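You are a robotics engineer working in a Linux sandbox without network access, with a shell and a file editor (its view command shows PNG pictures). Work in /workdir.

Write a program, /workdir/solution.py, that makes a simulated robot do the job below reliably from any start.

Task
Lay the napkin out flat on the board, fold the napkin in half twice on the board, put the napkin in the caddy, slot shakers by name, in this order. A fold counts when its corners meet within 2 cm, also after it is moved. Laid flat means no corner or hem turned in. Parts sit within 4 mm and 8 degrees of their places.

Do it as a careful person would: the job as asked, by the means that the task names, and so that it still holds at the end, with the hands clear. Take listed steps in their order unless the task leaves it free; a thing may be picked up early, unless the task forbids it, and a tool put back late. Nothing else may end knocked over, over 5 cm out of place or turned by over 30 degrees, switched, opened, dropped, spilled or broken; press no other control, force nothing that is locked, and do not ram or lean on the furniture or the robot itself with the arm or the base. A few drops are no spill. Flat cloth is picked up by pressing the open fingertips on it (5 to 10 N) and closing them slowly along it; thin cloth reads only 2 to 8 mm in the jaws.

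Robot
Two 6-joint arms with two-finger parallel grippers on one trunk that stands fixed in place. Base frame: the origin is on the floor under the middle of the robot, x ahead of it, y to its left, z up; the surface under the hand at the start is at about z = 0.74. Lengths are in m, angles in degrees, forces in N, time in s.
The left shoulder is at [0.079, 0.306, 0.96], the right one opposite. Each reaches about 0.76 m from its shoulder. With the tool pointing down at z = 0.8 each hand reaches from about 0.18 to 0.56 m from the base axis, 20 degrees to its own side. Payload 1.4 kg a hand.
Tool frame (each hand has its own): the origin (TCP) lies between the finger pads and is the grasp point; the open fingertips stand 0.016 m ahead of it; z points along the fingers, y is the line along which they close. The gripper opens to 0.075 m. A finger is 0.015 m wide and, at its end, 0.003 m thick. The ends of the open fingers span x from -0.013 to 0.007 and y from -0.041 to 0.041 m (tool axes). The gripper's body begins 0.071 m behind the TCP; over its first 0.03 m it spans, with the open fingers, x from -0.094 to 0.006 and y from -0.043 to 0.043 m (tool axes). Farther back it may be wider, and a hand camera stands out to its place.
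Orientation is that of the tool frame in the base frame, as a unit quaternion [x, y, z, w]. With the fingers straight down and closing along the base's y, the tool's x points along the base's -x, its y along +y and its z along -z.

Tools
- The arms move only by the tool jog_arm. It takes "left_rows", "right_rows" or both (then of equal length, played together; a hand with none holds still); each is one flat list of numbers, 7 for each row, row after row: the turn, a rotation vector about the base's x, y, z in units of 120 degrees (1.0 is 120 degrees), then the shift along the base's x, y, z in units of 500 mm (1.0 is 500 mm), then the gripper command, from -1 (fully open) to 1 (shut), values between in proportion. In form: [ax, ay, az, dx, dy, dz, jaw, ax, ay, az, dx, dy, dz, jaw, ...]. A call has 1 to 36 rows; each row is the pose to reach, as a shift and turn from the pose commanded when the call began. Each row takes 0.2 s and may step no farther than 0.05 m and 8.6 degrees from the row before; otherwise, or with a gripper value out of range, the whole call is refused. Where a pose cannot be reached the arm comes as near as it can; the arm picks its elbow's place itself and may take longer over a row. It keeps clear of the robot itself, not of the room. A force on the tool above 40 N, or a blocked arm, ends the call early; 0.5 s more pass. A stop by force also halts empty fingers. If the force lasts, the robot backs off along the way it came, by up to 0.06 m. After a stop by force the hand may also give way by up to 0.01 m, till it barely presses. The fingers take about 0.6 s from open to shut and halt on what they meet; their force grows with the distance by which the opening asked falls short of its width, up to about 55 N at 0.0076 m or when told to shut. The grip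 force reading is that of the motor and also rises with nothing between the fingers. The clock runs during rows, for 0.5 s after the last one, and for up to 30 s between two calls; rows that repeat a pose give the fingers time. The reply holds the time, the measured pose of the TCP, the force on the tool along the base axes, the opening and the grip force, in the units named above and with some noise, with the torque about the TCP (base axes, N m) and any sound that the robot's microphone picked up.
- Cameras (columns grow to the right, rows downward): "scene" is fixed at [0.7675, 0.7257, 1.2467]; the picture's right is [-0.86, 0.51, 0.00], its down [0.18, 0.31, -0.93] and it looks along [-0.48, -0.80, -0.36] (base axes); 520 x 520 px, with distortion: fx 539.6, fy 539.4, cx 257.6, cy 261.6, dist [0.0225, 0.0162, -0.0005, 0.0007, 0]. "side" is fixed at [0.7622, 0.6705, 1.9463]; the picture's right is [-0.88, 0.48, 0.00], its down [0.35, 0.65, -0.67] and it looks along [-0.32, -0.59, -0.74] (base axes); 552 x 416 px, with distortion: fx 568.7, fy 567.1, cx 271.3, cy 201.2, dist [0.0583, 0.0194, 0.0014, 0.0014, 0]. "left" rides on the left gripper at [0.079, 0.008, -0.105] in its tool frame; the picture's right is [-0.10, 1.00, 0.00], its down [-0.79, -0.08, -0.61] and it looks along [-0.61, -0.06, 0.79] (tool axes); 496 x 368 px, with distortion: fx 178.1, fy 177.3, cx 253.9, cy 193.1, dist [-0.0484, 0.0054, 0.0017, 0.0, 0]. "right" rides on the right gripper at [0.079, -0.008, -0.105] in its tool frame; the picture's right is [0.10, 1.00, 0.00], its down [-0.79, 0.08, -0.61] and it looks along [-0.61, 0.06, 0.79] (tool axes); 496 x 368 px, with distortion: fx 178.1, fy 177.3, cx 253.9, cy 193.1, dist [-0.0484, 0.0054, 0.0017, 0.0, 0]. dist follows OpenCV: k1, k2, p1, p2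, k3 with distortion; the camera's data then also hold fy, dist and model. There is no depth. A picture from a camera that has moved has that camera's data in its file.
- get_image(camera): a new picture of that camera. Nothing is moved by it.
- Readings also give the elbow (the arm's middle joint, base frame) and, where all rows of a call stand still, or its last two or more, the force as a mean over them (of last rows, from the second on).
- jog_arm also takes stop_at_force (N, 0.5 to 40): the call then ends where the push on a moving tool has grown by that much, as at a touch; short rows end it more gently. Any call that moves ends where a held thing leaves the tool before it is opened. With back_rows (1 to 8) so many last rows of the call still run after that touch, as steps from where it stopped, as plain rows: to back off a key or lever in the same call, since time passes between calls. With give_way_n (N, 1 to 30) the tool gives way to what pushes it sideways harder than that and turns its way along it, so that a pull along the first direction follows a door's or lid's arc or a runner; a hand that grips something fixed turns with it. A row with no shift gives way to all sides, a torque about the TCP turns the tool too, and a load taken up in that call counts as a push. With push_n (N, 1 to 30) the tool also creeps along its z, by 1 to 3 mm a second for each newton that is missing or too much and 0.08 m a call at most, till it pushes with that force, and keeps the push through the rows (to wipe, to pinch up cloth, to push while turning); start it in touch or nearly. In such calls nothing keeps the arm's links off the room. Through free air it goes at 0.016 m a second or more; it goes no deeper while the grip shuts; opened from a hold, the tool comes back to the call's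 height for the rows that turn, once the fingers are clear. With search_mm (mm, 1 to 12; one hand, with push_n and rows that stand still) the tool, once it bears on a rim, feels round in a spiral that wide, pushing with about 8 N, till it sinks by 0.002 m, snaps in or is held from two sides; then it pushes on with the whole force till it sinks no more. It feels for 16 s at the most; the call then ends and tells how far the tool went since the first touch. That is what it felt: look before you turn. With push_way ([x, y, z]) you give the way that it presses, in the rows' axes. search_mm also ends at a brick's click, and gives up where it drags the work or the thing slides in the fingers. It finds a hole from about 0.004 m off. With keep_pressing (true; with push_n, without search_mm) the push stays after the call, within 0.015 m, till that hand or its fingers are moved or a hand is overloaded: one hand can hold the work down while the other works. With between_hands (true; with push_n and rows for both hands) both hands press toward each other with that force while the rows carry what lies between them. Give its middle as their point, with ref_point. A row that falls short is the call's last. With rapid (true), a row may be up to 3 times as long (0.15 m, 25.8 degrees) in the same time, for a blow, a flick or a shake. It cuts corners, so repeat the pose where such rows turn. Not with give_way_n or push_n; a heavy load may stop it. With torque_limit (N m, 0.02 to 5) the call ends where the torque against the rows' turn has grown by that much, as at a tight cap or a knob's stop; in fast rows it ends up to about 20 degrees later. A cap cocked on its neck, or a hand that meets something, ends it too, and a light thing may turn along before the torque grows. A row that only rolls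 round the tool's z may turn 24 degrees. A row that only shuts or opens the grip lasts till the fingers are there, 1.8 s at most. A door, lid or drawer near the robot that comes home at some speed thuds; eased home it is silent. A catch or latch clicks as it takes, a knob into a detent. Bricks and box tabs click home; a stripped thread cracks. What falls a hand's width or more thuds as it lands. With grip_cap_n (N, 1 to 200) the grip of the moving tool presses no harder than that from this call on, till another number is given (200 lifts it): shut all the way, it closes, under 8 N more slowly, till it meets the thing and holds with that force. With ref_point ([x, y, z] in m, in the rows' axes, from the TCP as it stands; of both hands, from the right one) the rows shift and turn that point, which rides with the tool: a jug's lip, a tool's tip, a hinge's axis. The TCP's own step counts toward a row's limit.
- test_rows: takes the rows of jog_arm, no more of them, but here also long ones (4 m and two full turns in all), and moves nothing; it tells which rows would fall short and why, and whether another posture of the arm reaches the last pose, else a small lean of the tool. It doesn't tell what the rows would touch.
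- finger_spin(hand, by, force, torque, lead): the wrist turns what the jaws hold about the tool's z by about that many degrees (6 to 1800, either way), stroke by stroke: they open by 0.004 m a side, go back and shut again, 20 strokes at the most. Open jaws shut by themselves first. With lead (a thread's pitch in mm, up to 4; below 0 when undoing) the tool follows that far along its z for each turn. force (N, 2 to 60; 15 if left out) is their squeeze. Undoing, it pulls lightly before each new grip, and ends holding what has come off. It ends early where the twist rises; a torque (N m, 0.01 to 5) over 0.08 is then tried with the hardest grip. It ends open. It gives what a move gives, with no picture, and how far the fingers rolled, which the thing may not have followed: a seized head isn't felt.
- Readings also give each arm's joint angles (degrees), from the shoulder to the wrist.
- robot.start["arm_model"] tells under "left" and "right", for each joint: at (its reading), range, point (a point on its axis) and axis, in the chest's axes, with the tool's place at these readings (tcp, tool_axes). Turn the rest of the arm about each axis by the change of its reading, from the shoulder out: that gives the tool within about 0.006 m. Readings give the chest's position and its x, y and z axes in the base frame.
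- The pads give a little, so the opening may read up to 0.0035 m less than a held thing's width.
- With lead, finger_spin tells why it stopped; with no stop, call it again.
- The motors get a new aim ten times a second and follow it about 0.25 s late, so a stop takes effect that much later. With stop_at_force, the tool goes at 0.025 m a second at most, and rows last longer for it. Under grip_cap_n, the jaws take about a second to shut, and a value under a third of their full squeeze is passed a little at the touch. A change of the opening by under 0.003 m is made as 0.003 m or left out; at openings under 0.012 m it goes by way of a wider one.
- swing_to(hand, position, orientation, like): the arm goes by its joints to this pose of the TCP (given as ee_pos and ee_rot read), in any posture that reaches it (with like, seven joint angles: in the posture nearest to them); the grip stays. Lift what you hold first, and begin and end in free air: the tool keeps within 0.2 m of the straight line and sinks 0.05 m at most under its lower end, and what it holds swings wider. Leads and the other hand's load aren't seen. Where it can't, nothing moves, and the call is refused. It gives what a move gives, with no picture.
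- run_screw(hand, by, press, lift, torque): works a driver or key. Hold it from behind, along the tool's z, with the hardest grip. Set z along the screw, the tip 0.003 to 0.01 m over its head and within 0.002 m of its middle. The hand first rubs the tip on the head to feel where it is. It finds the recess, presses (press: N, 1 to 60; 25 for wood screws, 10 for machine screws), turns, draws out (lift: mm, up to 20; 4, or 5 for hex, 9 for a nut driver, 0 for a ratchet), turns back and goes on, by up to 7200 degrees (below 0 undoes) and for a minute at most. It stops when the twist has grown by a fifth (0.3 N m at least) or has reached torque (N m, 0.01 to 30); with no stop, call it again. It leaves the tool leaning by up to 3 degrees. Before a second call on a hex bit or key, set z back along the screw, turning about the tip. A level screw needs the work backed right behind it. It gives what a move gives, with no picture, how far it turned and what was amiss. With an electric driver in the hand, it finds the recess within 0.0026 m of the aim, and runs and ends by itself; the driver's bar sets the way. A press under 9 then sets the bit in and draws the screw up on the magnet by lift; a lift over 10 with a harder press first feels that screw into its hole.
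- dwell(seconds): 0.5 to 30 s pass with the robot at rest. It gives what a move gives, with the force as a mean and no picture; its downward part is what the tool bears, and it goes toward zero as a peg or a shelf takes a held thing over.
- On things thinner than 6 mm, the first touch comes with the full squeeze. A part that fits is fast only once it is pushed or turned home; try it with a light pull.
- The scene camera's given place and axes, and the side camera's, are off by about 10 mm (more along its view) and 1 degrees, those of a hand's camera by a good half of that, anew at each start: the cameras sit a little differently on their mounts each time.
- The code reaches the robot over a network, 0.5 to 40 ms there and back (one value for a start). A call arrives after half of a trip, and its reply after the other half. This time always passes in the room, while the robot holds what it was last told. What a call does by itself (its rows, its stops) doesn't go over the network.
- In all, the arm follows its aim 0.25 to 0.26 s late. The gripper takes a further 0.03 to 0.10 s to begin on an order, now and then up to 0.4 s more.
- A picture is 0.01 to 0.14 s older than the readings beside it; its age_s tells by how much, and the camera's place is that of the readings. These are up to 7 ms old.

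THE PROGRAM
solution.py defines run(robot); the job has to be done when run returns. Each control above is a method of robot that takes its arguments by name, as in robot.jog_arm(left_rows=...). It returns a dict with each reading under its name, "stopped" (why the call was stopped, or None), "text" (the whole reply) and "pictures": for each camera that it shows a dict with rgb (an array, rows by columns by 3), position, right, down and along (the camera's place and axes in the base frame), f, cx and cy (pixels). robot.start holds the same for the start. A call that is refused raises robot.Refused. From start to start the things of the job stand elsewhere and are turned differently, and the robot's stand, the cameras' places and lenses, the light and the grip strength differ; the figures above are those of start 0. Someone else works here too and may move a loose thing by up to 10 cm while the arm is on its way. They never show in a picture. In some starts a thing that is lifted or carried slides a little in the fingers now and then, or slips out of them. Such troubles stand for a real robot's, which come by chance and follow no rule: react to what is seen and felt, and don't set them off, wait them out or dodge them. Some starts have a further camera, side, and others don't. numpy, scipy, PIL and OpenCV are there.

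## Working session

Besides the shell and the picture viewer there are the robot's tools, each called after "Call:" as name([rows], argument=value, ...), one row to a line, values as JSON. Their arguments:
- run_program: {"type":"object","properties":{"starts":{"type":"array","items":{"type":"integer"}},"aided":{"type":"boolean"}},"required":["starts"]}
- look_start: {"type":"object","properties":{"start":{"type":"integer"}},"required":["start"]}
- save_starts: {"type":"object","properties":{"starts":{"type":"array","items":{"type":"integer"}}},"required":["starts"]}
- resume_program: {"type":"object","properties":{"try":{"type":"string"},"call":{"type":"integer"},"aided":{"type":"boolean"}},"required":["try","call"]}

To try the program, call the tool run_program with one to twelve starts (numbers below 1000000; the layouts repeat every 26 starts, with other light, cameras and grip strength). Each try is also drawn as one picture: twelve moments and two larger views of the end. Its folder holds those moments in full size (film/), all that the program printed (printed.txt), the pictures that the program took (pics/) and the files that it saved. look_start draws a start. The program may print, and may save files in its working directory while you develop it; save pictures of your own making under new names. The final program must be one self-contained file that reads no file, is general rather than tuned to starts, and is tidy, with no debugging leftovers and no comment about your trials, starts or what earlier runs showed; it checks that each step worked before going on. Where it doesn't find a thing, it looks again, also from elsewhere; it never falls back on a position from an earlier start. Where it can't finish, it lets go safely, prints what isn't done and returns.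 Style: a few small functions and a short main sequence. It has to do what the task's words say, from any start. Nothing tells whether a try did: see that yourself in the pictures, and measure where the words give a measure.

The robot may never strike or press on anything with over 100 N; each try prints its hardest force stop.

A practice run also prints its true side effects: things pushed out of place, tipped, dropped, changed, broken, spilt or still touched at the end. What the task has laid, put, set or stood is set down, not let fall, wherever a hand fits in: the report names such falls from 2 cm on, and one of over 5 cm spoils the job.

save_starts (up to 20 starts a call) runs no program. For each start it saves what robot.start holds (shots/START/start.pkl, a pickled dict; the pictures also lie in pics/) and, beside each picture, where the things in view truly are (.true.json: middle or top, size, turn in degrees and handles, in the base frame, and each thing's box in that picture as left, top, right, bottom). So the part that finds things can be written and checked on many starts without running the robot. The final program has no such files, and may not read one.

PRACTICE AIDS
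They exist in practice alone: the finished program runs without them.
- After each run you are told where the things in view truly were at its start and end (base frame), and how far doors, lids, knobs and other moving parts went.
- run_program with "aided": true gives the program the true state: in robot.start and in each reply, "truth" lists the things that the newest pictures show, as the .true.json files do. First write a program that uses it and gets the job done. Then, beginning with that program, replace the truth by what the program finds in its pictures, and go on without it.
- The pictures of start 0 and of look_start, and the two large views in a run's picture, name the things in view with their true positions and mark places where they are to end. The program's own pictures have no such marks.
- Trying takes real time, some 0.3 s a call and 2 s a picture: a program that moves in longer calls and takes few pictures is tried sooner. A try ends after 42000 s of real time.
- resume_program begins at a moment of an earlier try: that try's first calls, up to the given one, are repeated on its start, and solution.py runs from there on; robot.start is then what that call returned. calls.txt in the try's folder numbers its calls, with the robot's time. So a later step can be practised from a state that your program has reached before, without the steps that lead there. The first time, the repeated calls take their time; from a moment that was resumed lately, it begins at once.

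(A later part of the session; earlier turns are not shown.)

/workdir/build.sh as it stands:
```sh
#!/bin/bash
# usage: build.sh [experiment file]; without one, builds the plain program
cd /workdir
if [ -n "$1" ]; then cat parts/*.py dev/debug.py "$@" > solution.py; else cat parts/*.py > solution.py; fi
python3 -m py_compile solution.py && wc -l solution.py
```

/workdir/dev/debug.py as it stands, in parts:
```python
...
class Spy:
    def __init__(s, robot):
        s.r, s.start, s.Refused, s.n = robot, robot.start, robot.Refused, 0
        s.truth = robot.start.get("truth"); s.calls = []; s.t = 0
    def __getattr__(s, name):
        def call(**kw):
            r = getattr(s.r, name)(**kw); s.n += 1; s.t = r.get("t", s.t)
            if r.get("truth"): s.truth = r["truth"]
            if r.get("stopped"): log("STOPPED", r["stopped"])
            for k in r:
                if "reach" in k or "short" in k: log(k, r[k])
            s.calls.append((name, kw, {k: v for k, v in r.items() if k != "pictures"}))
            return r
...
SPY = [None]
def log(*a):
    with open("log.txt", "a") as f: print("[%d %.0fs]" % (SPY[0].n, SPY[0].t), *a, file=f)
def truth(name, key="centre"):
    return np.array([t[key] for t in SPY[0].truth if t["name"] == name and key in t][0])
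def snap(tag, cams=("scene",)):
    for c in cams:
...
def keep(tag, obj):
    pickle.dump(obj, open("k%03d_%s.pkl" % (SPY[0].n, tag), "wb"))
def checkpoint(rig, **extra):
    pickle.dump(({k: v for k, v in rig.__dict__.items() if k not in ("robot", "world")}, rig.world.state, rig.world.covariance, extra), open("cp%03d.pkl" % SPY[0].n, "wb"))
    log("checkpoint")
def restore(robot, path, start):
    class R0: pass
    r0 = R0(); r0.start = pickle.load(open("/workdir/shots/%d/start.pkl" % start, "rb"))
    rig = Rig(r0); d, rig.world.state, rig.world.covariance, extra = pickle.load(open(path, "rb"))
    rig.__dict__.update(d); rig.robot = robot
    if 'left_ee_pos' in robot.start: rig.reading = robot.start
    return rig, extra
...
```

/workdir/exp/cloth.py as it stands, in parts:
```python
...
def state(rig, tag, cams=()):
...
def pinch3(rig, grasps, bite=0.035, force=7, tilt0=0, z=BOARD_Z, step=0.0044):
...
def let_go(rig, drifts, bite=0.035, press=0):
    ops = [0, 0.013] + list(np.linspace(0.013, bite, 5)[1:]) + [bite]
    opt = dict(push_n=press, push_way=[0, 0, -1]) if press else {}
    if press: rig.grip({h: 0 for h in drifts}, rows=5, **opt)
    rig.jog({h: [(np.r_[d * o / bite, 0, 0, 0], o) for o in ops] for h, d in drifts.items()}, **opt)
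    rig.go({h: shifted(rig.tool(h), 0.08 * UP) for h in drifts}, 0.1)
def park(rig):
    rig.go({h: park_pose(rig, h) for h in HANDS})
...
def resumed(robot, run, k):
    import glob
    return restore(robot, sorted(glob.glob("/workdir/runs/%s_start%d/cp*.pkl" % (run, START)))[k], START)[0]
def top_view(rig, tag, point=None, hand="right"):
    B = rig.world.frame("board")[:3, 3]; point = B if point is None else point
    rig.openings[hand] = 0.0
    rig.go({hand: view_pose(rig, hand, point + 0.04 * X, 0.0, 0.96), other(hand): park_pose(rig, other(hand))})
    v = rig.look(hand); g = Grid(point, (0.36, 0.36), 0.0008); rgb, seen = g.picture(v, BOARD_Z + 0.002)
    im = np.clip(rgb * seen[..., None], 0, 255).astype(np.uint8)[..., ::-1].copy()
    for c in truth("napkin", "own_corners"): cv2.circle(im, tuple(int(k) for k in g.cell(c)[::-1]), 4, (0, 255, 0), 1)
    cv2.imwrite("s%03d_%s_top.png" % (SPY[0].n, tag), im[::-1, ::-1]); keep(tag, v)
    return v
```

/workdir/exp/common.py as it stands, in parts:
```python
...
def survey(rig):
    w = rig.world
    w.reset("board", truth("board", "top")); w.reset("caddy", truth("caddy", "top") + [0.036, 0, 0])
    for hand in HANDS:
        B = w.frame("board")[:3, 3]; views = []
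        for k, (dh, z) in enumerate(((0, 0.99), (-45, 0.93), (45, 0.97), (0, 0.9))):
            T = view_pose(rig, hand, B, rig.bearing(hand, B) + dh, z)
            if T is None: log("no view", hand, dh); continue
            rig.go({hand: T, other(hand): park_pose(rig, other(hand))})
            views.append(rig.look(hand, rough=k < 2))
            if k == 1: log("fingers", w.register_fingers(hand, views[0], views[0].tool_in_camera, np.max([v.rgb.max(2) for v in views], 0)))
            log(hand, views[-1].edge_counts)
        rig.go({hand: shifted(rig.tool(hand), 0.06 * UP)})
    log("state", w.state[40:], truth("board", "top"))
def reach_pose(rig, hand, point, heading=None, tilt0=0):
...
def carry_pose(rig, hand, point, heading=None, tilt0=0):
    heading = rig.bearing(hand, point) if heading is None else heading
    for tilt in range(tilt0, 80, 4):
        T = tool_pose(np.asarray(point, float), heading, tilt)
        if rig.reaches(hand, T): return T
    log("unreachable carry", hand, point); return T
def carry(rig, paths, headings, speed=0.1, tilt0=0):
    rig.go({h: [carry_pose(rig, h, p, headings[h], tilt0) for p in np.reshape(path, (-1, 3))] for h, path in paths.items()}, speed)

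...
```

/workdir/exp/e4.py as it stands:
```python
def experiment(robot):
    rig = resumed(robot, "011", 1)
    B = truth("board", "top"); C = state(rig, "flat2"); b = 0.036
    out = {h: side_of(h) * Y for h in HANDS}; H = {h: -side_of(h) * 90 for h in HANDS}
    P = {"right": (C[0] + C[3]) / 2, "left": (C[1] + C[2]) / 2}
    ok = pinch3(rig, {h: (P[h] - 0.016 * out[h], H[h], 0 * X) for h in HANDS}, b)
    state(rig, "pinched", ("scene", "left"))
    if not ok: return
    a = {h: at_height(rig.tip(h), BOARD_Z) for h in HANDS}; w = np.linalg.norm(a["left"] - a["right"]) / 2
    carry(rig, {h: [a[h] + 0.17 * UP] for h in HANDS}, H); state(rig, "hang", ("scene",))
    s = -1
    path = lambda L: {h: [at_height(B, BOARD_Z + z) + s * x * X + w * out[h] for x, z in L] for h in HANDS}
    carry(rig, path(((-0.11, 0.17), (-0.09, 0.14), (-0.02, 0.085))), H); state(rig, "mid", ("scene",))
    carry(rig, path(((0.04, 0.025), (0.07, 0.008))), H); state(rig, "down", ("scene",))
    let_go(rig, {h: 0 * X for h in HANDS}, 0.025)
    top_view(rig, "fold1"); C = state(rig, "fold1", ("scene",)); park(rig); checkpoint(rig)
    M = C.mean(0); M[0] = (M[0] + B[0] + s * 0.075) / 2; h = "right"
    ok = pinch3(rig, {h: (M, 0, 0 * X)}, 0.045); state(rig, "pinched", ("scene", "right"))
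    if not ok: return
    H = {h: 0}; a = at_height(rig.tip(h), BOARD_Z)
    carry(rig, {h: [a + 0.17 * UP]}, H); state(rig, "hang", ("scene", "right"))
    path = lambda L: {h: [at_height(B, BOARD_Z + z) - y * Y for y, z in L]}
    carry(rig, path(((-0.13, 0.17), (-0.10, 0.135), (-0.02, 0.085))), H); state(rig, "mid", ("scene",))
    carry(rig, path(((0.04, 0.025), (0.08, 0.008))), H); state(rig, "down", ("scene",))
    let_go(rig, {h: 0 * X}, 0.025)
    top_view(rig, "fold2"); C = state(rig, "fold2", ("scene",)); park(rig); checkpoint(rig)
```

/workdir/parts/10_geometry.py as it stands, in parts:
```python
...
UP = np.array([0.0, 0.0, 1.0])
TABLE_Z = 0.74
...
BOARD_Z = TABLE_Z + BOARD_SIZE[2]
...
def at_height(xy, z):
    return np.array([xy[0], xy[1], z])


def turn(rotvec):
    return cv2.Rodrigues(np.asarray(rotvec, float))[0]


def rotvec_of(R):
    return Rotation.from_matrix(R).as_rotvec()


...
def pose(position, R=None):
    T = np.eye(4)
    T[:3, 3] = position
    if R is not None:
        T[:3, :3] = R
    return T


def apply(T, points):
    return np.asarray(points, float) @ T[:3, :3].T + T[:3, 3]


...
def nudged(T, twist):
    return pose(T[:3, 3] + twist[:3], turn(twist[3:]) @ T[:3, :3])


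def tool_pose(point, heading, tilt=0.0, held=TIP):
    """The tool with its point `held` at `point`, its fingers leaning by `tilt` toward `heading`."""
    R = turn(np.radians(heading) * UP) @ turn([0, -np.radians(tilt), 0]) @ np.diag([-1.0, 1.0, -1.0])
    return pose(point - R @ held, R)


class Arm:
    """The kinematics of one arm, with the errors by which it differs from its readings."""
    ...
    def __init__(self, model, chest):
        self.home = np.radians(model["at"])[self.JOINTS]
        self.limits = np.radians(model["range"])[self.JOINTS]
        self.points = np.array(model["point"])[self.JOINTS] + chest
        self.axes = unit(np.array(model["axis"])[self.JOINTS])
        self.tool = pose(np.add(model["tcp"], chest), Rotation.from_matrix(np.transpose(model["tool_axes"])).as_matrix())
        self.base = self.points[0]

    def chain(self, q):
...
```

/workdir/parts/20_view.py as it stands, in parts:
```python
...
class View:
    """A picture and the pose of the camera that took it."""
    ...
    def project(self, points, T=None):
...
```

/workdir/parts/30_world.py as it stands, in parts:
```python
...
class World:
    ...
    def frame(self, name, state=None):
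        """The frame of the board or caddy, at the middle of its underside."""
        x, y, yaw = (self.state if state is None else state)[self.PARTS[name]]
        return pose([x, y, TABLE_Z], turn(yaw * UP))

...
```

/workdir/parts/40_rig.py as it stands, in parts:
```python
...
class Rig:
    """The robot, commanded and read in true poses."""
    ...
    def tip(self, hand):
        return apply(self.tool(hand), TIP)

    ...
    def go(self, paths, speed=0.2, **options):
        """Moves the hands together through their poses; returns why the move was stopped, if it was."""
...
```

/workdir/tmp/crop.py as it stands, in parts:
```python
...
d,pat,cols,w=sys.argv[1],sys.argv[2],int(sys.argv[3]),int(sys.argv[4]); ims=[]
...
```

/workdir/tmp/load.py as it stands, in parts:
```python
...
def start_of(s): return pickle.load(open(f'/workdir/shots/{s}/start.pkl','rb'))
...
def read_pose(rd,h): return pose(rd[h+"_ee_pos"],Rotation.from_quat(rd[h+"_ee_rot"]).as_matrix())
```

```bash
cd /workdir; cut -c1-200 runs/013_start25/log.txt; python3 tmp/t12.py runs/013_start25
```

```text
[4 3s] right hand out of reach, approached as far as the arm can row 2 (row 2: joint 4 at its end (1 is at the shoulder); short by 0.001 m and 7.0 degrees)
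[7 5s] right hand out of reach, approached as far as the arm can row 2 (row 2: joint 4 at its end (1 is at the shoulder); short by 0.02 m and 0.0 degrees)
[13 10s] right hand out of reach, approached as far as the arm can row 3 (row 3: joint 4 at its end (1 is at the shoulder); short by 0.012 m and 7.0 degrees)
25 r 003 119 [32 35 66 79 90 32] d [ -8   8 -11] rot(tool) [ 0.1 -4.6 -0. ]
25 r 006 121 [31 37 63 80 90 31] d [ -8   6 -11] rot(tool) [ 0.2 -4.5  0.1]
25 r 010 122 [31 35 65 79 90 31] d [ -7   6 -11] rot(tool) [ 0.1 -4.4  0.1]
25 r 013 127 [31 37 65 79 90 31] d [ -8   6 -11] rot(tool) [ 0.1 -4.5  0.1]
25 r 015 113 [31 40 62 88 84 30] d [-11   6 -14] rot(tool) [ 0.2 -4.8 -0.6]
25 r 018 106 [30 41 64 85 84 30] d [-10   6 -14] rot(tool) [ 0.2 -4.6 -0.5]
25 r 020 123 [31 39 66 80 87 30] d [ -8   6 -12] rot(tool) [ 0.2 -4.5 -0.2]
25 r 022 102 [31 32 73 70 93 31] d [-5  6 -9] rot(tool) [-0.1 -4.3  0.1]
25 r 024 92 [32 31 75 66 95 31] d [-4  6 -9] rot(tool) [-0.1 -4.3  0.4]
25 r 026 96 [ 33  26  83  53 100  31] d [-4  7 -6] rot(tool) [-0.2 -4.3  0.6]
25 r 029 97 [ 33  22  91  41 106  30] d [-2  7 -3] rot(tool) [-0.1 -4.1  1. ]
25 r 031 89 [30 39 71 65 93 30] d [ -7   8 -10] rot(tool) [ 0.3 -4.5  0.1]
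25 r 033 84 [28 45 61 70 92 28] d [ -7   7 -10] rot(tool) [ 0.3 -4.4  0. ]
25 r 035 85 [27 51 51 74 92 27] d [ -7   7 -11] rot(tool) [ 0.3 -4.4  0. ]
25 r 037 83 [26 55 44 77 92 26] d [ -7   6 -11] rot(tool) [ 0.3 -4.4 -0.1]
25 r 040 81 [26 59 36 81 92 26] d [ -9   5 -11] rot(tool) [ 0.3 -4.4 -0.1]
25 r 042 83 [26 66 25 87 92 26] d [-3  8 -5] rot(tool) [-1.1 -7.2  0.1]
25 r 046 86 [27 65 23 88 94 27] d [4 9 6] rot(tool) [-2.2 -8.8  0.7]
25 r 048 82 [27 66 22 88 94 27] d [-5  5 -4] rot(tool) [-1.2 -7.   0.5]
25 r 050 79 [30 39 70 63 93 29] d [-35 -12 -32] rot(tool) [ 2.1 -1.1 -0.1]
25 r 052 123 [31 36 66 80 90 31] d [-21  -4 -28] rot(tool) [ 3.5  0.8 -0.1]
```

```bash
cd /workdir; python3 - <<'E'
exec(open('/workdir/tmp/load.py').read())
ims=[];B=np.array([.462,-.062,.762]);Rb=turn(np.radians(-1)*UP)
for k in ('040','042','046','048','050','052'):
    p=json.load(open(f'runs/013_start25/pics/{k}_right.json')); im=cv2.imread(f'runs/013_start25/pics/{k}_right.png'); p['rgb']=im[...,::-1]
    v=View(p); v.pose=nudged(v.pose,np.r_[-.008,.006,-.011,0,np.radians(-4.4),0]); print(k,p['age_s'],p['position'])
    P=np.array([B+Rb@[.19*s[0],.2*s[1],0] for s in([1,1],[1,-1],[-1,-1],[-1,1],[1,1])]); P=np.vstack([np.linspace(a,b,15) for a,b in zip(P,P[1:])])
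    for u in v.project(P): cv2.circle(im,tuple(np.clip(u,-9,999).astype(int).tolist()),1,(255,0,0),-1)
    ims.append(im)
cv2.imwrite('tmp/m.png',np.vstack([np.hstack(ims[:3]),np.hstack(ims[3:])]))
c=pickle.load(open('runs/013_start25/calls.pkl','rb'))
for n,kw,r in c[-14:]:
    if 'right_ee_pos' in r: print(n,len(kw.get('right_rows',[]))//7,r['t'],r['right_ee_pos'],r['right_joint angles'],r['right_contact_force'],r['right_torque'])
E
```

```text
040 0.033 [0.3928, -0.0869, 0.9929]
042 0.05 [0.4012, -0.0878, 0.9869]
046 0.034 [0.3954, -0.0781, 0.9926]
048 0.018 [0.3979, -0.0768, 0.9879]
050 0.036 [0.3345, -0.0869, 0.9916]
052 0.02 [0.2981, -0.0894, 1.055]
jog_arm 2 21.3 [0.4805, -0.0792, 0.8948] [26.1, 58.8, 0.0, 35.6, 81.0, 92.1, 26.1] [-7.5, -3.5, -1.9] [0.02, 0.01, 0.0]
jog_arm 2 22.4 [0.4866, -0.0814, 0.8847] [25.6, 65.6, 0.0, 24.8, 86.6, 92.0, 25.6] [7.1, 4.3, -0.1] [-0.03, 0.05, -0.01]
jog_arm 12 25.4 [0.3795, -0.2005, 0.8686] [23.7, 22.5, 0.0, 103.3, 55.3, 88.9, -66.4] [1.9, 1.8, -0.3] [0.01, 0.06, -0.04]
jog_arm 13 28.5 [0.4832, -0.0731, 0.8943] [27.1, 65.4, 0.0, 22.7, 87.9, 93.6, 26.8] [-2.2, -1.5, 0.0] [0.02, 0.05, 0.02]
dwell 0 30.0 [0.4862, -0.0715, 0.8901] [27.1, 66.4, 0.0, 21.8, 87.6, 93.6, 26.8] [5.2, 1.7, 0.6] [-0.05, 0.05, 0.02]
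jog_arm 3 31.2 [0.4271, -0.0771, 0.8976] [29.5, 38.8, 0.0, 70.5, 63.4, 92.8, 29.2] [-1.8, -1.2, 0.6] [0.01, -0.05, 0.01]
jog_arm 3 32.3 [0.374, -0.0833, 0.947] [31.2, 35.6, 0.0, 65.6, 80.5, 90.0, 31.1] [-5.9, -4.7, -2.1] [0.02, -0.06, -0.02]
```

View /workdir/tmp/m.png

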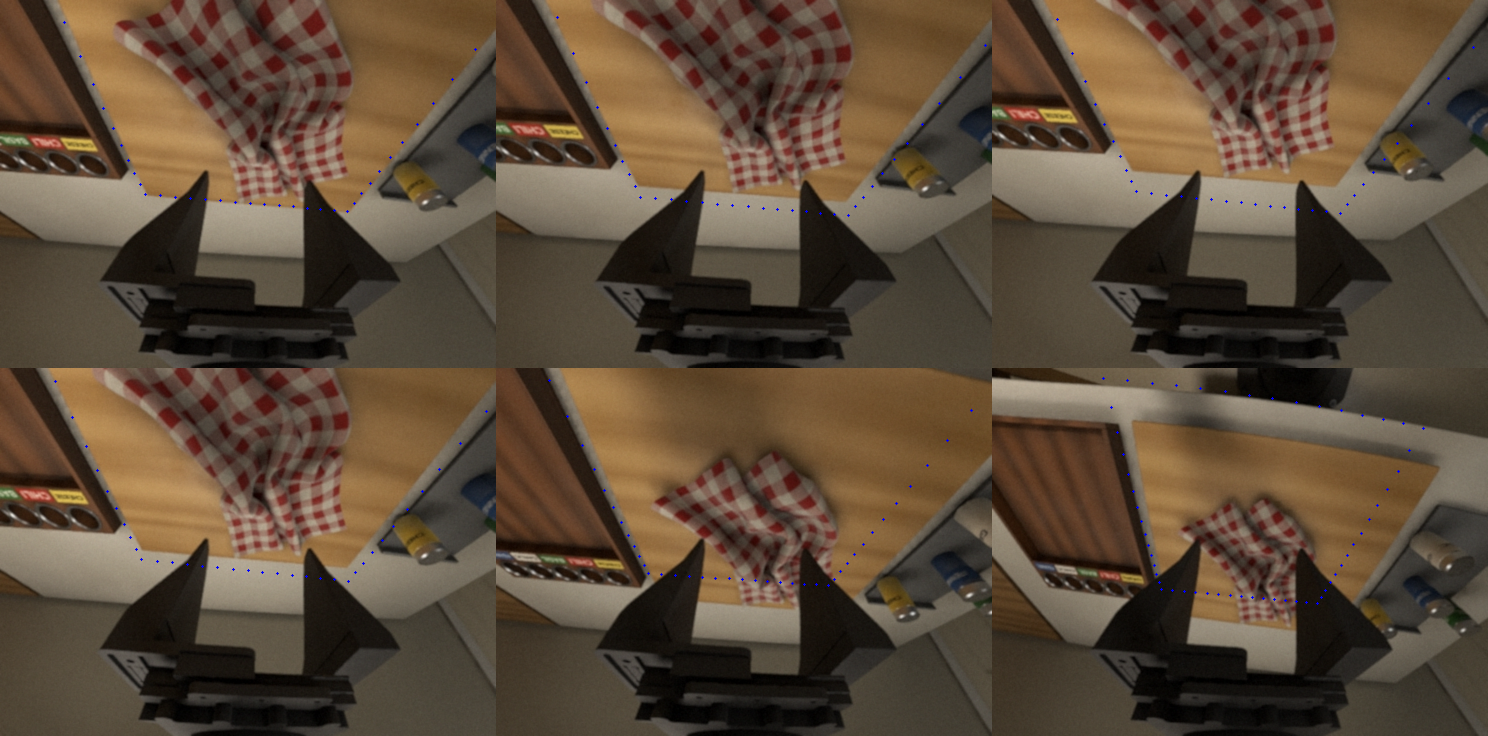

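```bash
cd /workdir; python3 - <<'E'
exec(open('/workdir/tmp/load.py').read())
st=start_of(25); arm=Arm(st['arm_model']['right'],st['chest position'])
c=pickle.load(open('runs/013_start25/calls.pkl','rb'))
for n,kw,r in c[-24:]:
    if 'right_ee_pos' in r:
        q=np.radians(r['right_joint angles'])[Arm.JOINTS]; T=arm.chain(q)[0]; M=read_pose(r,'right')
        print(r['t'],np.degrees(q).round(1),'read-FK',((M-T)[:3,3]*1000).round(1),np.degrees(rotvec_of(M[:3,:3]@T[:3,:3].T)).round(2),'elbow',(1000*(r['right_elbow']-arm.chain(q)[1][2])).round(1))
E
```

```text
15.9 [ 33.4  22.4  90.8  41.2 105.9  29.6] read-FK [ 0.  -0.1 -0.1] [-0.06  0.05 -0.06] elbow [ 0.3 -0.4 -0.1]
17.5 [29.7 39.  70.7 65.2 93.4 29.5] read-FK [ 0.2 -0.2  0.3] [0.09 0.04 0.07] elbow [ 0.2 -0.2 -0.1]
18.4 [28.3 45.3 60.8 69.6 92.3 28.5] read-FK [-0.2  0.3  0.4] [ 0.09 -0.05  0.06] elbow [0.1 0.6 0.2]
19.4 [27.2 50.6 51.1 73.9 92.3 26.9] read-FK [ 0.4 -0.2  0.2] [-0.07 -0.08  0.02] elbow [-0.2 -0.4  0.5]
20.3 [26.5 54.7 44.  77.1 92.1 26.4] read-FK [0.  0.5 0.4] [ 0.   -0.12  0.09] elbow [ 0.4 -0.1  0.5]
21.3 [26.1 58.8 35.6 81.  92.1 26.1] read-FK [0.1 0.1 0.4] [ 0.09 -0.11 -0.02] elbow [ 0.1 -0.   0.5]
22.4 [25.6 65.6 24.8 86.6 92.  25.6] read-FK [ 0.5 -0.2  0.1] [ 0.05 -0.1  -0.06] elbow [ 0.  -0.3 -0. ]
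25.4 [ 23.7  22.5 103.3  55.3  88.9 -66.4] read-FK [ 0.  -0.3  0.1] [-0.08  0.01 -0.09] elbow [0.1 0.4 0.1]
28.5 [27.1 65.4 22.7 87.9 93.6 26.8] read-FK [-0.3 -0.4 -0.2] [-0.09  0.04 -0.06] elbow [ 0.5 -0.4  0.2]
30.0 [27.1 66.4 21.8 87.6 93.6 26.8] read-FK [ 0.1 -0.1  0.3] [ 0.04 -0.01 -0.05] elbow [-0.2 -0.2  0.4]
31.2 [29.5 38.8 70.5 63.4 92.8 29.2] read-FK [ 0.3 -0.   0.3] [ 0.01 -0.06 -0.  ] elbow [-0.3 -0.4  0.3]
32.3 [31.2 35.6 65.6 80.5 90.  31.1] read-FK [-0.  -0.1  0.2] [ 0.08 -0.08  0.02] elbow [-0.6 -0.1  0.5]
```

```bash
cd /workdir; cat > exp/e5.py <<'E'
def experiment(robot):
    class R0: start = pickle.load(open("/workdir/shots/25/start.pkl", "rb"))
    rig = Rig(R0); rig.robot = robot; h = "right"
    rig.reaches = lambda *a: True
    def shot(T, speed=0.2):
        rig.go({h: [T]}, speed); robot.get_image(camera=h)
    def P(x, z, tilt, y=-0.08): return tool_pose(np.array([x, y, z]), 0, tilt, held=np.zeros(3))
    base = P(0.38, 0.95, 0)
    for t in (0.5, 1, 3):
        rig.reading = robot.dwell(seconds=t); robot.get_image(camera=h)
    shot(P(0.38, 0.93, 20)); shot(base)
    shot(P(0.46, 0.893, 5)); shot(base)
    shot(P(0.36, 0.93, -14)); shot(P(0.36, 0.93, -18)); shot(base)
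    for x in (0.50, 0.52, 0.54, 0.55, 0.56): shot(P(x, 0.893, 25), 0.1)
    shot(base, 0.1); shot(base)
E
./build.sh exp/common.py exp/cloth.py exp/e5.py
```

```text
738 solution.py
```

Call:
resume_program(try="runs/013_start25", call=47)

```text
start 25: the program ran to its end; ended at 55 s after 34 calls; force stops 0; side effects: none; picture: runs/014_start25/film.png
truly, at the start (base frame, m): napkin middle [0.479, -0.06, 0.775], its own corners [[0.634, -0.089, 0.776], [0.557, 0.084, 0.763], [0.371, -0.084, 0.763], [0.416, -0.204, 0.763]], 44% lying open; board top [0.462, -0.062, 0.762], turned -91.0 degrees; caddy top [0.403, -0.42, 0.746], turned -90.0 degrees; cheese shaker middle [0.543, 0.182, 0.788], turned -176.0 degrees; chili shaker middle [0.274, 0.321, 0.778], turned 86.0 degrees; basil shaker middle [0.51, 0.323, 0.788], turned -107.0 degrees; garlic shaker middle [0.382, 0.192, 0.788], turned 72.0 degrees; fennel shaker middle [0.469, 0.234, 0.788], turned 12.0 degrees; board middle [0.462, -0.062, 0.751], turned -91.0 degrees; shaker stand middle [0.467, 0.263, 0.753], turned -93.0 degrees; caddy middle [0.439, -0.42, 0.755], turned -90.0 degrees
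truly, at the end (base frame, m): napkin middle [0.479, -0.06, 0.775], its own corners [[0.634, -0.089, 0.776], [0.557, 0.084, 0.763], [0.371, -0.084, 0.763], [0.416, -0.204, 0.763]], 44% lying open; board top [0.462, -0.062, 0.762], turned -91.0 degrees; caddy top [0.403, -0.42, 0.746], turned -90.0 degrees; cheese shaker middle [0.543, 0.182, 0.788], turned -176.0 degrees; chili shaker middle [0.274, 0.321, 0.778], turned 86.0 degrees; basil shaker middle [0.51, 0.323, 0.788], turned -107.0 degrees; garlic shaker middle [0.382, 0.192, 0.788], turned 72.0 degrees; fennel shaker middle [0.469, 0.234, 0.788], turned 12.0 degrees; board middle [0.462, -0.062, 0.751], turned -91.0 degrees; shaker stand middle [0.467, 0.263, 0.753], turned -93.0 degrees; caddy middle [0.439, -0.42, 0.755], turned -90.0 degrees
```

```bash
cd /workdir; cut -c1-200 runs/014_start25/log.txt; sed -i 's/b\[0\]<55/b[0]<40/' tmp/t12.py; python3 tmp/t12.py runs/014_start25
```

```text
[17 45s] right hand out of reach, approached as far as the arm can row 1 (row 1: joint 4 at its end (1 is at the shoulder); short by 0.004 m and 6.0 degrees)
25 r 055 133 [31 36 65 80 90 31] d [ -8   5 -13] rot(tool) [ 0.3 -4.3  0. ]
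25 r 058 133 [31 36 65 80 90 31] d [ -8   5 -11] rot(tool) [ 0.1 -4.6  0. ]
25 r 060 130 [31 36 65 80 90 31] d [ -8   5 -11] rot(tool) [ 0.1 -4.6  0. ]
25 r 062 92 [ 36  20  92  52 101  35] d [-3  8 -6] rot(tool) [-0.3 -4.1  0.7]
25 r 065 123 [31 35 66 79 90 31] d [ -9   7 -11] rot(tool) [ 0.1 -4.6 -0. ]
25 r 067 84 [27 51 51 75 92 27] d [ -7   6 -10] rot(tool) [ 0.2 -4.3  0. ]
25 r 069 114 [31 36 64 79 90 31] d [ -7   6 -11] rot(tool) [ 0.1 -4.5  0.1]
25 r 071 108 [30 42 61 87 84 30] d [-11   6 -14] rot(tool) [ 0.2 -4.8 -0.6]
25 r 073 109 [30 42 61 87 84 30] d [-11   6 -14] rot(tool) [ 0.2 -4.8 -0.6]
25 r 076 129 [31 37 64 80 90 31] d [ -7   6 -11] rot(tool) [ 0.1 -4.3  0.2]
25 r 078 88 [ 28  38  73  46 102  26] d [-3  7 -5] rot(tool) [-0.2 -4.1  0.5]
25 r 080 83 [ 27  44  66  48 102  25] d [-3  5 -5] rot(tool) [-0.3 -4.1  0.5]
25 r 082 72 [ 26  50  54  54 101  24] d [-1  1 -6] rot(tool) [-0.7 -4.   0.3]
25 r 084 74 [ 26  52  49  56 101  24] d [-2  3 -6] rot(tool) [-0.3 -4.   0.4]
25 r 087 71 [ 25  56  43  58 100  23] d [-3  3 -6] rot(tool) [-0.3 -4.   0.3]
25 r 089 118 [31 36 64 79 90 30] d [ -7   7 -11] rot(tool) [ 0.3 -4.5  0.1]
25 r 091 129 [31 36 65 80 90 31] d [ -8   7 -11] rot(tool) [ 0.1 -4.7 -0.1]
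```

```bash
cd /workdir; python3 - <<'E'
import re
p='parts/10_geometry.py'; s=open(p).read()
s=s.replace('''        self.limits = np.radians(model["range"])[self.JOINTS]
''','''        self.limits = np.radians(model["range"])[self.JOINTS]
        self.limits[2, 0] = np.radians(33)          # a straighter elbow makes the arm unsteady
''')
open(p,'w').write(s)
p='dev/debug.py'; s=open(p).read()
s=s.replace('''    return np.array([t[key] for t in SPY[0].truth if t["name"] == name and key in t][0])
''','''    v = np.array([t[key] for t in SPY[0].truth if t["name"] == name and key in t][0])
    if RIG and key in ("centre", "top", "own_corners", "corners"):
        b = [t for t in SPY[0].boards if "yaw" in t][0]
        v = apply(RIG[0].world.frame("board") @ np.linalg.inv(pose([*b.get("top", b.get("centre"))[:2], TABLE_Z], turn(np.radians(b["yaw"] + 90) * UP))), v)
    return v
RIG = []
''')
s=s.replace('''            if r.get("truth"): s.truth = r["truth"]
''','''            if r.get("truth"): s.truth = r["truth"]
            s.boards = s.boards or [t for t in s.truth or [] if t["name"] == "board"]
''')
s=s.replace('''s.calls = []; s.t = 0''','''s.calls = []; s.t = 0; s.boards = [t for t in s.truth or [] if t["name"] == "board"]''')
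s=s.replace('''    if 'left_ee_pos' in robot.start''','''    RIG[:] = [rig]
    if 'left_ee_pos' in robot.start''')
s=s.replace('''pickle.dump(obj, open("k%03d''','''pickle.dump(obj.__dict__ if isinstance(obj, View) else obj, open("k%03d''')
open(p,'w').write(s)
p='exp/common.py'; s=open(p).read()
s=s.replace('''    log("state", w.state[40:], truth("board", "top"))''','''    log("state", w.state[40:], truth("board", "top")); RIG[:] = [rig]''')
s=s.replace('''[carry_pose(rig, h, p, headings[h], tilt0) for''','''[tool_pose(p, headings[h], tilt0) for''')
open(p,'w').write(s)
p='exp/e4.py'; s=open(p).read()
s=s.replace("s = -1","s = 1").replace('B = truth("board", "top"); C = state(rig, "flat2")','C = state(rig, "flat2"); B = truth("board", "top")')
s=s.replace('''((-0.11, 0.17), (-0.09, 0.14), (-0.02, 0.085))''','''((-0.16, 0.17), (-0.14, 0.14), (-0.06, 0.085))''').replace("((0.04, 0.025), (0.07, 0.008))","((0.01, 0.025), (0.04, 0.008))").replace("B[0] + s * 0.075","B[0] + s * 0.045")
open(p,'w').write(s)
p='exp/cloth.py'; s=open(p).read()
s=s.replace("point + 0.04 * X, 0.0, 0.96","point, 0.0, 0.96")
open(p,'w').write(s)
E
./build.sh exp/common.py exp/cloth.py exp/e4.py; cat > last.sh <<'E'
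#!/bin/bash
# usage: last.sh pattern cols width
cd /workdir; n=$(ls runs | tail -1 | cut -d_ -f1); for d in runs/${n}_*; do echo "== $d"; grep -v "checkpoint\|board'\|fingers True" $d/log.txt | cut -c1-${W:-200}; done; [ -n "$1" ] && python3 tmp/crop.py "${n}_*" "$1" ${2:-5} ${3:-360}
E
chmod +x last.sh
```

```text
757 solution.py
```

Call:
resume_program(try="runs/011_start25", call=55, aided=true)

```text
start 25: the program ran to its end; ended at 168 s after 44 calls; force stops 0; side effects: none; picture: runs/015_start25/film.png
truly, at the start (base frame, m): napkin middle [0.479, -0.06, 0.775], its own corners [[0.634, -0.089, 0.776], [0.557, 0.084, 0.763], [0.371, -0.084, 0.763], [0.416, -0.204, 0.763]], 44% lying open; board top [0.462, -0.062, 0.762], turned -91.0 degrees; caddy top [0.403, -0.42, 0.746], turned -90.0 degrees; cheese shaker middle [0.543, 0.182, 0.788], turned -176.0 degrees; chili shaker middle [0.274, 0.321, 0.778], turned 86.0 degrees; basil shaker middle [0.51, 0.323, 0.788], turned -107.0 degrees; garlic shaker middle [0.382, 0.192, 0.788], turned 72.0 degrees; fennel shaker middle [0.469, 0.234, 0.788], turned 12.0 degrees; board middle [0.462, -0.062, 0.751], turned -91.0 degrees; shaker stand middle [0.467, 0.263, 0.753], turned -93.0 degrees; caddy middle [0.439, -0.42, 0.755], turned -90.0 degrees
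truly, at the end (base frame, m): napkin middle [0.461, -0.072, 0.77], its own corners [[0.421, 0.012, 0.763], [0.388, 0.011, 0.766], [0.387, -0.023, 0.763], [0.416, -0.019, 0.763]], 25% lying open; board top [0.462, -0.062, 0.762], turned -91.0 degrees; caddy top [0.403, -0.42, 0.746], turned -90.0 degrees; cheese shaker middle [0.543, 0.182, 0.788], turned -176.0 degrees; chili shaker middle [0.274, 0.321, 0.778], turned 86.0 degrees; basil shaker middle [0.51, 0.323, 0.788], turned -107.0 degrees; garlic shaker middle [0.382, 0.192, 0.788], turned 72.0 degrees; fennel shaker middle [0.469, 0.234, 0.788], turned 12.0 degrees; caddy middle [0.439, -0.42, 0.755], turned -90.0 degrees; shaker stand middle [0.467, 0.263, 0.753], turned -93.0 degrees
```

```bash
cd /workdir; ./last.sh 's*' 5 340
```

```text
== runs/015_start25
[1 0s] @flat2 [[127, -176, 11], [150, 140, 1], [-163, 154, 1], [-172, -144, 1]] sides [317, 314, 298, 302] diag [440, 430] open 0.96 top 12
[9 118s] pinch left tilt 0 touch [ 2. -1.  2.] shut [ 3. -0.  1.] (0.0018, 50.8) then 0.0018 51.0
[9 118s] pinch right tilt 0 touch [-1. -0.  6.] shut [ 3. -1.  6.] (0.0018, 51.2) then 0.0018 51.0
[11 118s] @pinched [[117, -175, 11], [138, 141, 1], [-144, 160, 1], [-157, -151, 1]] sides [317, 284, 312, 275] diag [426, 415] open 0.89 top 17
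[13 121s] @hang [[-25, -170, 12], [-18, 146, 11], [-21, 150, 1], [-51, -159, 15]] sides [316, 11, 310, 28] diag [320, 306] open 0.12 top 165
[15 124s] @mid [[-140, -152, 1], [-121, 160, 1], [-141, 165, 1], [-137, -151, 5]] sides [312, 21, 316, 5] diag [317, 311] open 0.32 top 103
[17 126s] @down [[-99, -159, 1], [-92, 160, 1], [-101, 162, 2], [-100, -154, 2]] sides [319, 9, 316, 5] diag [321, 314] open 0.51 top 21
[22 133s] @fold1 [[-97, -160, 1], [-95, 159, 1], [-103, 161, 2], [-98, -154, 1]] sides [319, 8, 315, 6] diag [321, 313] open 0.52 top 13
[29 147s] pinch right tilt 0 touch [0. 0. 6.] shut [1. 2. 6.] (0.0082, 50.3) then 0.0082 49.9
[31 147s] @pinched [[-96, -144, 1], [-97, 145, 1], [-105, 145, 2], [-98, -135, 2]] sides [289, 8, 280, 9] diag [289, 280] open 0.46 top 36
[34 149s] @hang [[-48, -41, 1], [-78, 20, 1], [-91, -10, 1], [-56, -34, 1]] sides [68, 33, 42, 11] diag [53, 58] open 0.1 top 167
[36 153s] @mid [[-6, 113, 4], [-43, 148, 1], [-38, 105, 1], [-38, 98, 1]] sides [51, 43, 7, 35] diag [33, 50] open 0.2 top 105
[38 155s] @down [[-41, 76, 1], [-72, 74, 5], [-75, 42, 1], [-46, 44, 1]] sides [31, 32, 29, 32] diag [48, 40] open 0.24 top 31
[43 165s] @fold2 [[-41, 74, 1], [-74, 73, 4], [-75, 39, 1], [-46, 43, 1]] sides [33, 34, 29, 31] diag [49, 41] open 0.25 top 25
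```

View /workdir/tmp/m.png

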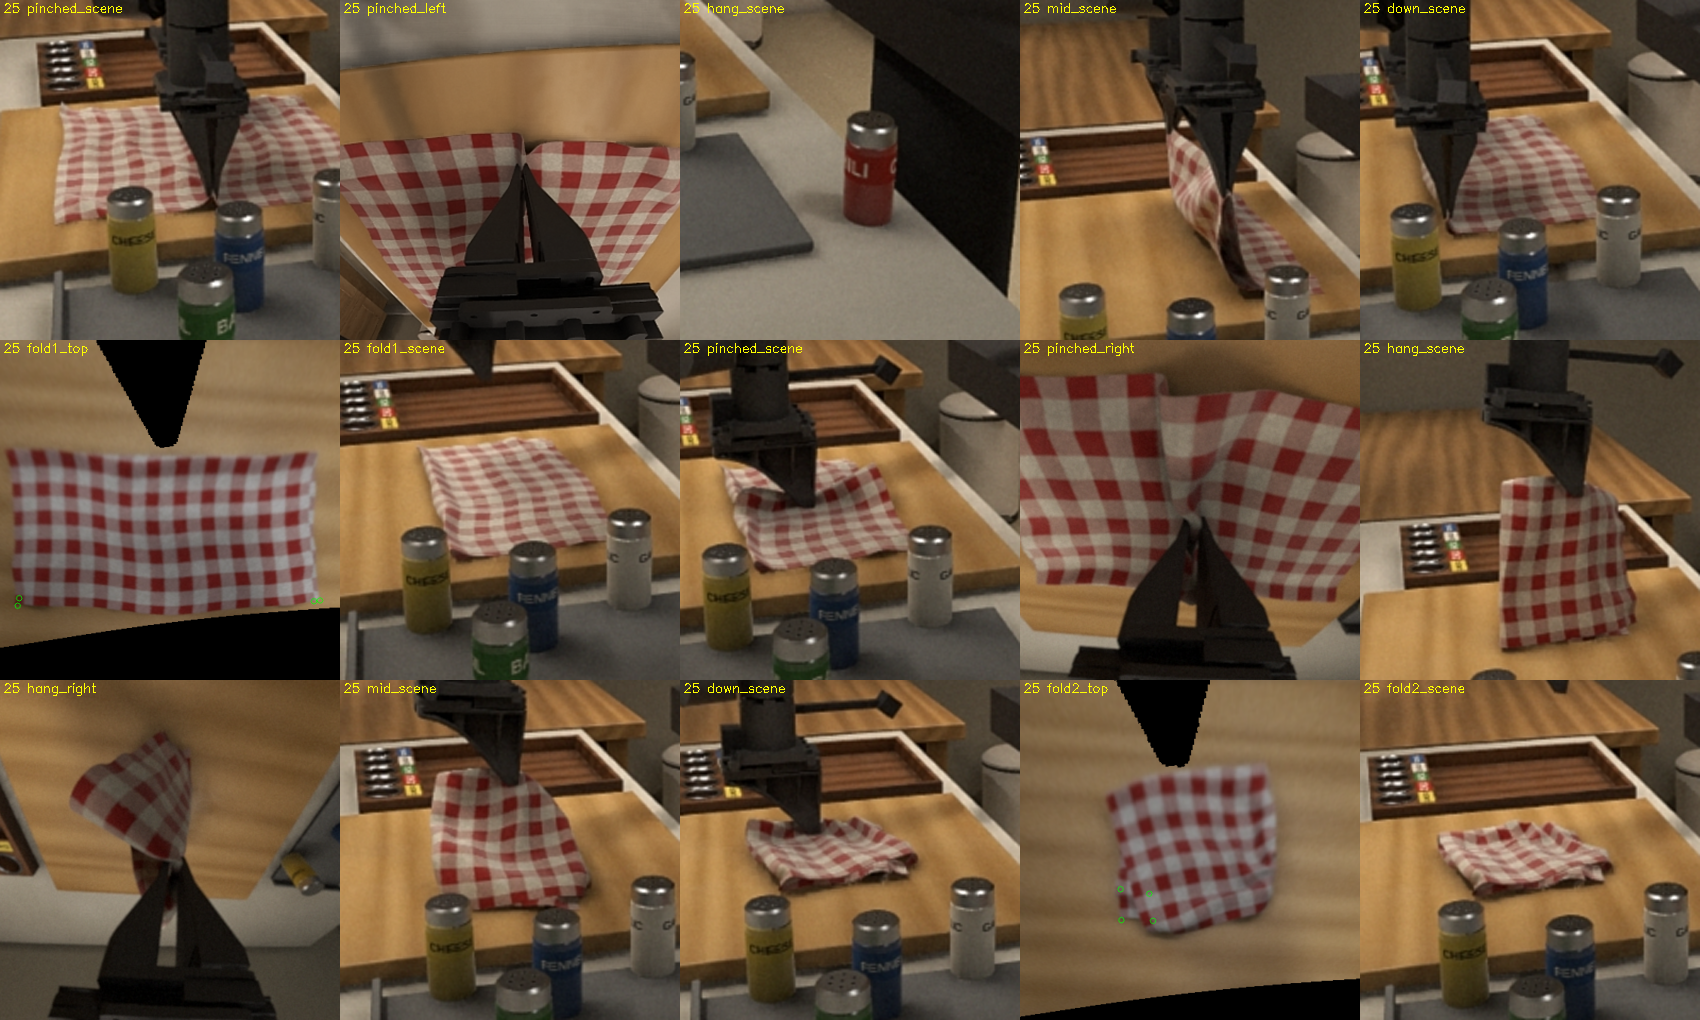

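```bash
cd /workdir; ls runs/015_start25/cp*; cat >> exp/cloth.py <<'E'
def variant():
    L = open("/workdir/tmp/queue.txt").read().split("\n"); open("/workdir/tmp/queue.txt", "w").write("\n".join(L[1:]))
    log("variant", L[0]); return eval("dict(" + L[0] + ")")
def spread(C):
    return int(1000 * max(np.linalg.norm(a - b) for a in C for b in C))
E
cat > exp/e6.py <<'E'
def experiment(robot):
    rig = resumed(robot, "015", 0); V = variant()
    C = state(rig, "fold1"); B = truth("board", "top")
    M = C.mean(0) + V["f"] * 0.16 * X; h = "right"
    ok = pinch3(rig, {h: (M, 0, 0 * X)}, V["b"])
    if not ok: return
    H = {h: 0}; a = at_height(rig.tip(h), BOARD_Z)
    carry(rig, {h: [a + 0.21 * UP]}, H); state(rig, "hang", ("scene", "right"))
    path = lambda L: {h: [at_height([a[0], B[1]], BOARD_Z + z) - y * Y for y, z in L]}
    carry(rig, path(((-0.18, 0.21), (-0.17, 0.17), (-0.12, 0.135), (-0.04, 0.085))), H); state(rig, "mid", ("scene",))
    carry(rig, path(((0.04, 0.03), (0.12, 0.012))), H); state(rig, "down", ("scene",))
    let_go(rig, {h: 0 * X}, 0.03)
    top_view(rig, "fold2", truth("napkin")); C = state(rig, "fold2", ("scene",)); log("SPREAD", spread(C)); park(rig); checkpoint(rig)
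E
./build.sh exp/common.py exp/cloth.py exp/e6.py; printf 'f=.5,b=.045\nf=.3,b=.045\nf=.15,b=.04\n' > tmp/queue.txt
cat > last.sh <<'E'
#!/bin/bash
# usage: [K=runs] last.sh pattern cols width
cd /workdir; ns=$(ls runs | cut -d_ -f1 | uniq | tail -${K:-1}); g=""
for n in $ns; do g="$g,${n}_*"; for d in runs/${n}_*; do echo "== $d"; grep -v "checkpoint\|board'\|fingers True${X:+\|$X}" $d/log.txt | cut -c1-${W:-200}; done; done; [ -n "$1" ] && python3 tmp/crop.py "${g:1}" "$1" ${2:-5} ${3:-360}
E
```

```text
runs/015_start25/cp023.pkl
runs/015_start25/cp044.pkl
749 solution.py
```

Call:
resume_program(try="runs/015_start25", call=78, aided=true)

```text
start 25: the program ran to its end; ended at 176 s after 21 calls; force stops 0; side effects: none; picture: runs/016_start25/film.png
truly, at the start (base frame, m): napkin middle [0.479, -0.06, 0.775], its own corners [[0.634, -0.089, 0.776], [0.557, 0.084, 0.763], [0.371, -0.084, 0.763], [0.416, -0.204, 0.763]], 44% lying open; board top [0.462, -0.062, 0.762], turned -91.0 degrees; caddy top [0.403, -0.42, 0.746], turned -90.0 degrees; cheese shaker middle [0.543, 0.182, 0.788], turned -176.0 degrees; chili shaker middle [0.274, 0.321, 0.778], turned 86.0 degrees; basil shaker middle [0.51, 0.323, 0.788], turned -107.0 degrees; garlic shaker middle [0.382, 0.192, 0.788], turned 72.0 degrees; fennel shaker middle [0.469, 0.234, 0.788], turned 12.0 degrees; board middle [0.462, -0.062, 0.751], turned -91.0 degrees; shaker stand middle [0.467, 0.263, 0.753], turned -93.0 degrees; caddy middle [0.439, -0.42, 0.755], turned -90.0 degrees
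truly, at the end (base frame, m): napkin middle [0.451, -0.085, 0.77], its own corners [[0.487, -0.032, 0.763], [0.433, 0.041, 0.763], [0.368, -0.028, 0.763], [0.397, -0.027, 0.763]], 33% lying open; board top [0.462, -0.062, 0.762], turned -91.0 degrees; caddy top [0.403, -0.42, 0.746], turned -90.0 degrees; cheese shaker middle [0.543, 0.182, 0.788], turned -176.0 degrees; chili shaker middle [0.274, 0.321, 0.778], turned 86.0 degrees; basil shaker middle [0.51, 0.323, 0.788], turned -107.0 degrees; garlic shaker middle [0.382, 0.192, 0.788], turned 72.0 degrees; fennel shaker middle [0.469, 0.234, 0.788], turned 12.0 degrees; caddy middle [0.439, -0.42, 0.755], turned -90.0 degrees; shaker stand middle [0.467, 0.263, 0.753], turned -93.0 degrees
```

Call:
resume_program(try="runs/015_start25", call=78, aided=true)

```text
start 25: the program ran to its end; ended at 171 s after 21 calls; force stops 0; side effects: none; picture: runs/017_start25/film.png
truly, at the start (base frame, m): napkin middle [0.479, -0.06, 0.775], its own corners [[0.634, -0.089, 0.776], [0.557, 0.084, 0.763], [0.371, -0.084, 0.763], [0.416, -0.204, 0.763]], 44% lying open; board top [0.462, -0.062, 0.762], turned -91.0 degrees; caddy top [0.403, -0.42, 0.746], turned -90.0 degrees; cheese shaker middle [0.543, 0.182, 0.788], turned -176.0 degrees; chili shaker middle [0.274, 0.321, 0.778], turned 86.0 degrees; basil shaker middle [0.51, 0.323, 0.788], turned -107.0 degrees; garlic shaker middle [0.382, 0.192, 0.788], turned 72.0 degrees; fennel shaker middle [0.469, 0.234, 0.788], turned 12.0 degrees; board middle [0.462, -0.062, 0.751], turned -91.0 degrees; shaker stand middle [0.467, 0.263, 0.753], turned -93.0 degrees; caddy middle [0.439, -0.42, 0.755], turned -90.0 degrees
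truly, at the end (base frame, m): napkin middle [0.428, -0.074, 0.771], its own corners [[0.411, -0.102, 0.763], [0.383, 0.003, 0.763], [0.381, -0.026, 0.764], [0.413, -0.031, 0.773]], 30% lying open; board top [0.462, -0.062, 0.762], turned -91.0 degrees; caddy top [0.403, -0.42, 0.746], turned -90.0 degrees; cheese shaker middle [0.543, 0.182, 0.788], turned -176.0 degrees; chili shaker middle [0.274, 0.321, 0.778], turned 86.0 degrees; basil shaker middle [0.51, 0.323, 0.788], turned -107.0 degrees; garlic shaker middle [0.382, 0.192, 0.788], turned 72.0 degrees; fennel shaker middle [0.469, 0.234, 0.788], turned 12.0 degrees; caddy middle [0.439, -0.42, 0.755], turned -90.0 degrees; shaker stand middle [0.467, 0.263, 0.753], turned -93.0 degrees
```

Call:
resume_program(try="runs/015_start25", call=78, aided=true)

```text
start 25: the program ran to its end; ended at 166 s after 22 calls; force stops 0; side effects: none; picture: runs/018_start25/film.png
truly, at the start (base frame, m): napkin middle [0.479, -0.06, 0.775], its own corners [[0.634, -0.089, 0.776], [0.557, 0.084, 0.763], [0.371, -0.084, 0.763], [0.416, -0.204, 0.763]], 44% lying open; board top [0.462, -0.062, 0.762], turned -91.0 degrees; caddy top [0.403, -0.42, 0.746], turned -90.0 degrees; cheese shaker middle [0.543, 0.182, 0.788], turned -176.0 degrees; chili shaker middle [0.274, 0.321, 0.778], turned 86.0 degrees; basil shaker middle [0.51, 0.323, 0.788], turned -107.0 degrees; garlic shaker middle [0.382, 0.192, 0.788], turned 72.0 degrees; fennel shaker middle [0.469, 0.234, 0.788], turned 12.0 degrees; board middle [0.462, -0.062, 0.751], turned -91.0 degrees; shaker stand middle [0.467, 0.263, 0.753], turned -93.0 degrees; caddy middle [0.439, -0.42, 0.755], turned -90.0 degrees
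truly, at the end (base frame, m): napkin middle [0.401, -0.07, 0.77], its own corners [[0.303, -0.132, 0.763], [0.357, 0.025, 0.765], [0.371, -0.033, 0.782], [0.365, -0.04, 0.79]], 28% lying open; board top [0.462, -0.062, 0.762], turned -91.0 degrees; caddy top [0.403, -0.42, 0.746], turned -90.0 degrees; cheese shaker middle [0.543, 0.182, 0.788], turned -176.0 degrees; chili shaker middle [0.274, 0.321, 0.778], turned 86.0 degrees; basil shaker middle [0.51, 0.323, 0.788], turned -107.0 degrees; garlic shaker middle [0.382, 0.192, 0.788], turned 72.0 degrees; fennel shaker middle [0.469, 0.234, 0.788], turned 12.0 degrees; caddy middle [0.439, -0.42, 0.755], turned -90.0 degrees; shaker stand middle [0.467, 0.263, 0.753], turned -93.0 degrees
```

```bash
cd /workdir; K=3 X=@fold1 ./last.sh 's*' 6 300
```

```text
== runs/016_start25
[0 0s] variant f=.5,b=.045
[8 154s] pinch right tilt 0 touch [0. 0. 6.] shut [1. 2. 6.] (0.0086, 51.0) then 0.0085 51.6
[11 156s] @hang [[-1, -56, 1], [1, 41, 1], [-74, 10, 31], [-45, -16, 30]] sides [97, 87, 39, 66] diag [103, 79] open 0.13 top 209
[13 161s] @mid [[35, 116, 1], [34, 224, -18], [-68, 161, 2], [-40, 138, 2]] sides [110, 121, 36, 78] diag [112, 115] open 0.25 top 107
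[15 164s] @down [[24, 30, 1], [-28, 101, 1], [-93, 31, 2], [-65, 32, 1]] sides [88, 96, 28, 89] diag [117, 78] open 0.32 top 34
[20 173s] @fold2 [[25, 30, 1], [-29, 103, 1], [-94, 34, 1], [-65, 35, 1]] sides [91, 95, 29, 90] diag [119, 77] open 0.33 top 33
[20 173s] SPREAD 119
== runs/017_start25
[0 0s] variant f=.3,b=.045
[8 154s] pinch right tilt 0 touch [0. 0. 6.] shut [1. 2. 6.] (0.0082, 38.4) then 0.008 38.9
[11 156s] @hang [[-61, -124, 1], [-88, 115, 6], [-77, -1, 36], [-46, 6, 40]] sides [241, 120, 32, 137] diag [129, 122] open 0.16 top 208
[13 161s] @mid [[-31, 51, 6], [-59, 156, 1], [-68, 160, 1], [-37, 154, 9]] sides [109, 10, 33, 103] diag [115, 23] open 0.22 top 104
[15 164s] @down [[-51, -41, 0], [-79, 65, 1], [-82, 34, 2], [-49, 29, 11]] sides [110, 31, 35, 71] diag [81, 48] open 0.3 top 38
[20 168s] @fold2 [[-51, -40, 1], [-79, 65, 1], [-81, 36, 2], [-49, 31, 11]] sides [109, 29, 34, 72] diag [82, 46] open 0.3 top 38
[20 168s] SPREAD 108
== runs/018_start25
[0 0s] variant f=.15,b=.04
[9 149s] pinch right tilt 0 touch [1. 1. 6.] shut [1. 4. 6.] (0.0018, 51.6) then 0.0018 51.0
[12 152s] @hang [[-110, -150, 1], [-98, 155, 4], [-93, 5, 44], [-108, 2, 46]] sides [305, 155, 15, 159] diag [162, 159] open 0.23 top 202
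[14 156s] @mid [[-145, 11, 1], [-111, 168, 4], [-90, 158, 7], [-100, 154, 11]] sides [161, 23, 11, 150] diag [157, 19] open 0.26 top 99
[16 159s] @down [[-159, -70, 1], [-105, 87, 4], [-91, 25, 21], [-97, 18, 29]] sides [166, 66, 12, 111] diag [119, 74] open 0.28 top 32
[21 164s] @fold2 [[-159, -70, 1], [-105, 87, 3], [-91, 29, 20], [-97, 22, 28]] sides [166, 62, 12, 114] diag [122, 70] open 0.28 top 33
[21 164s] SPREAD 166
```

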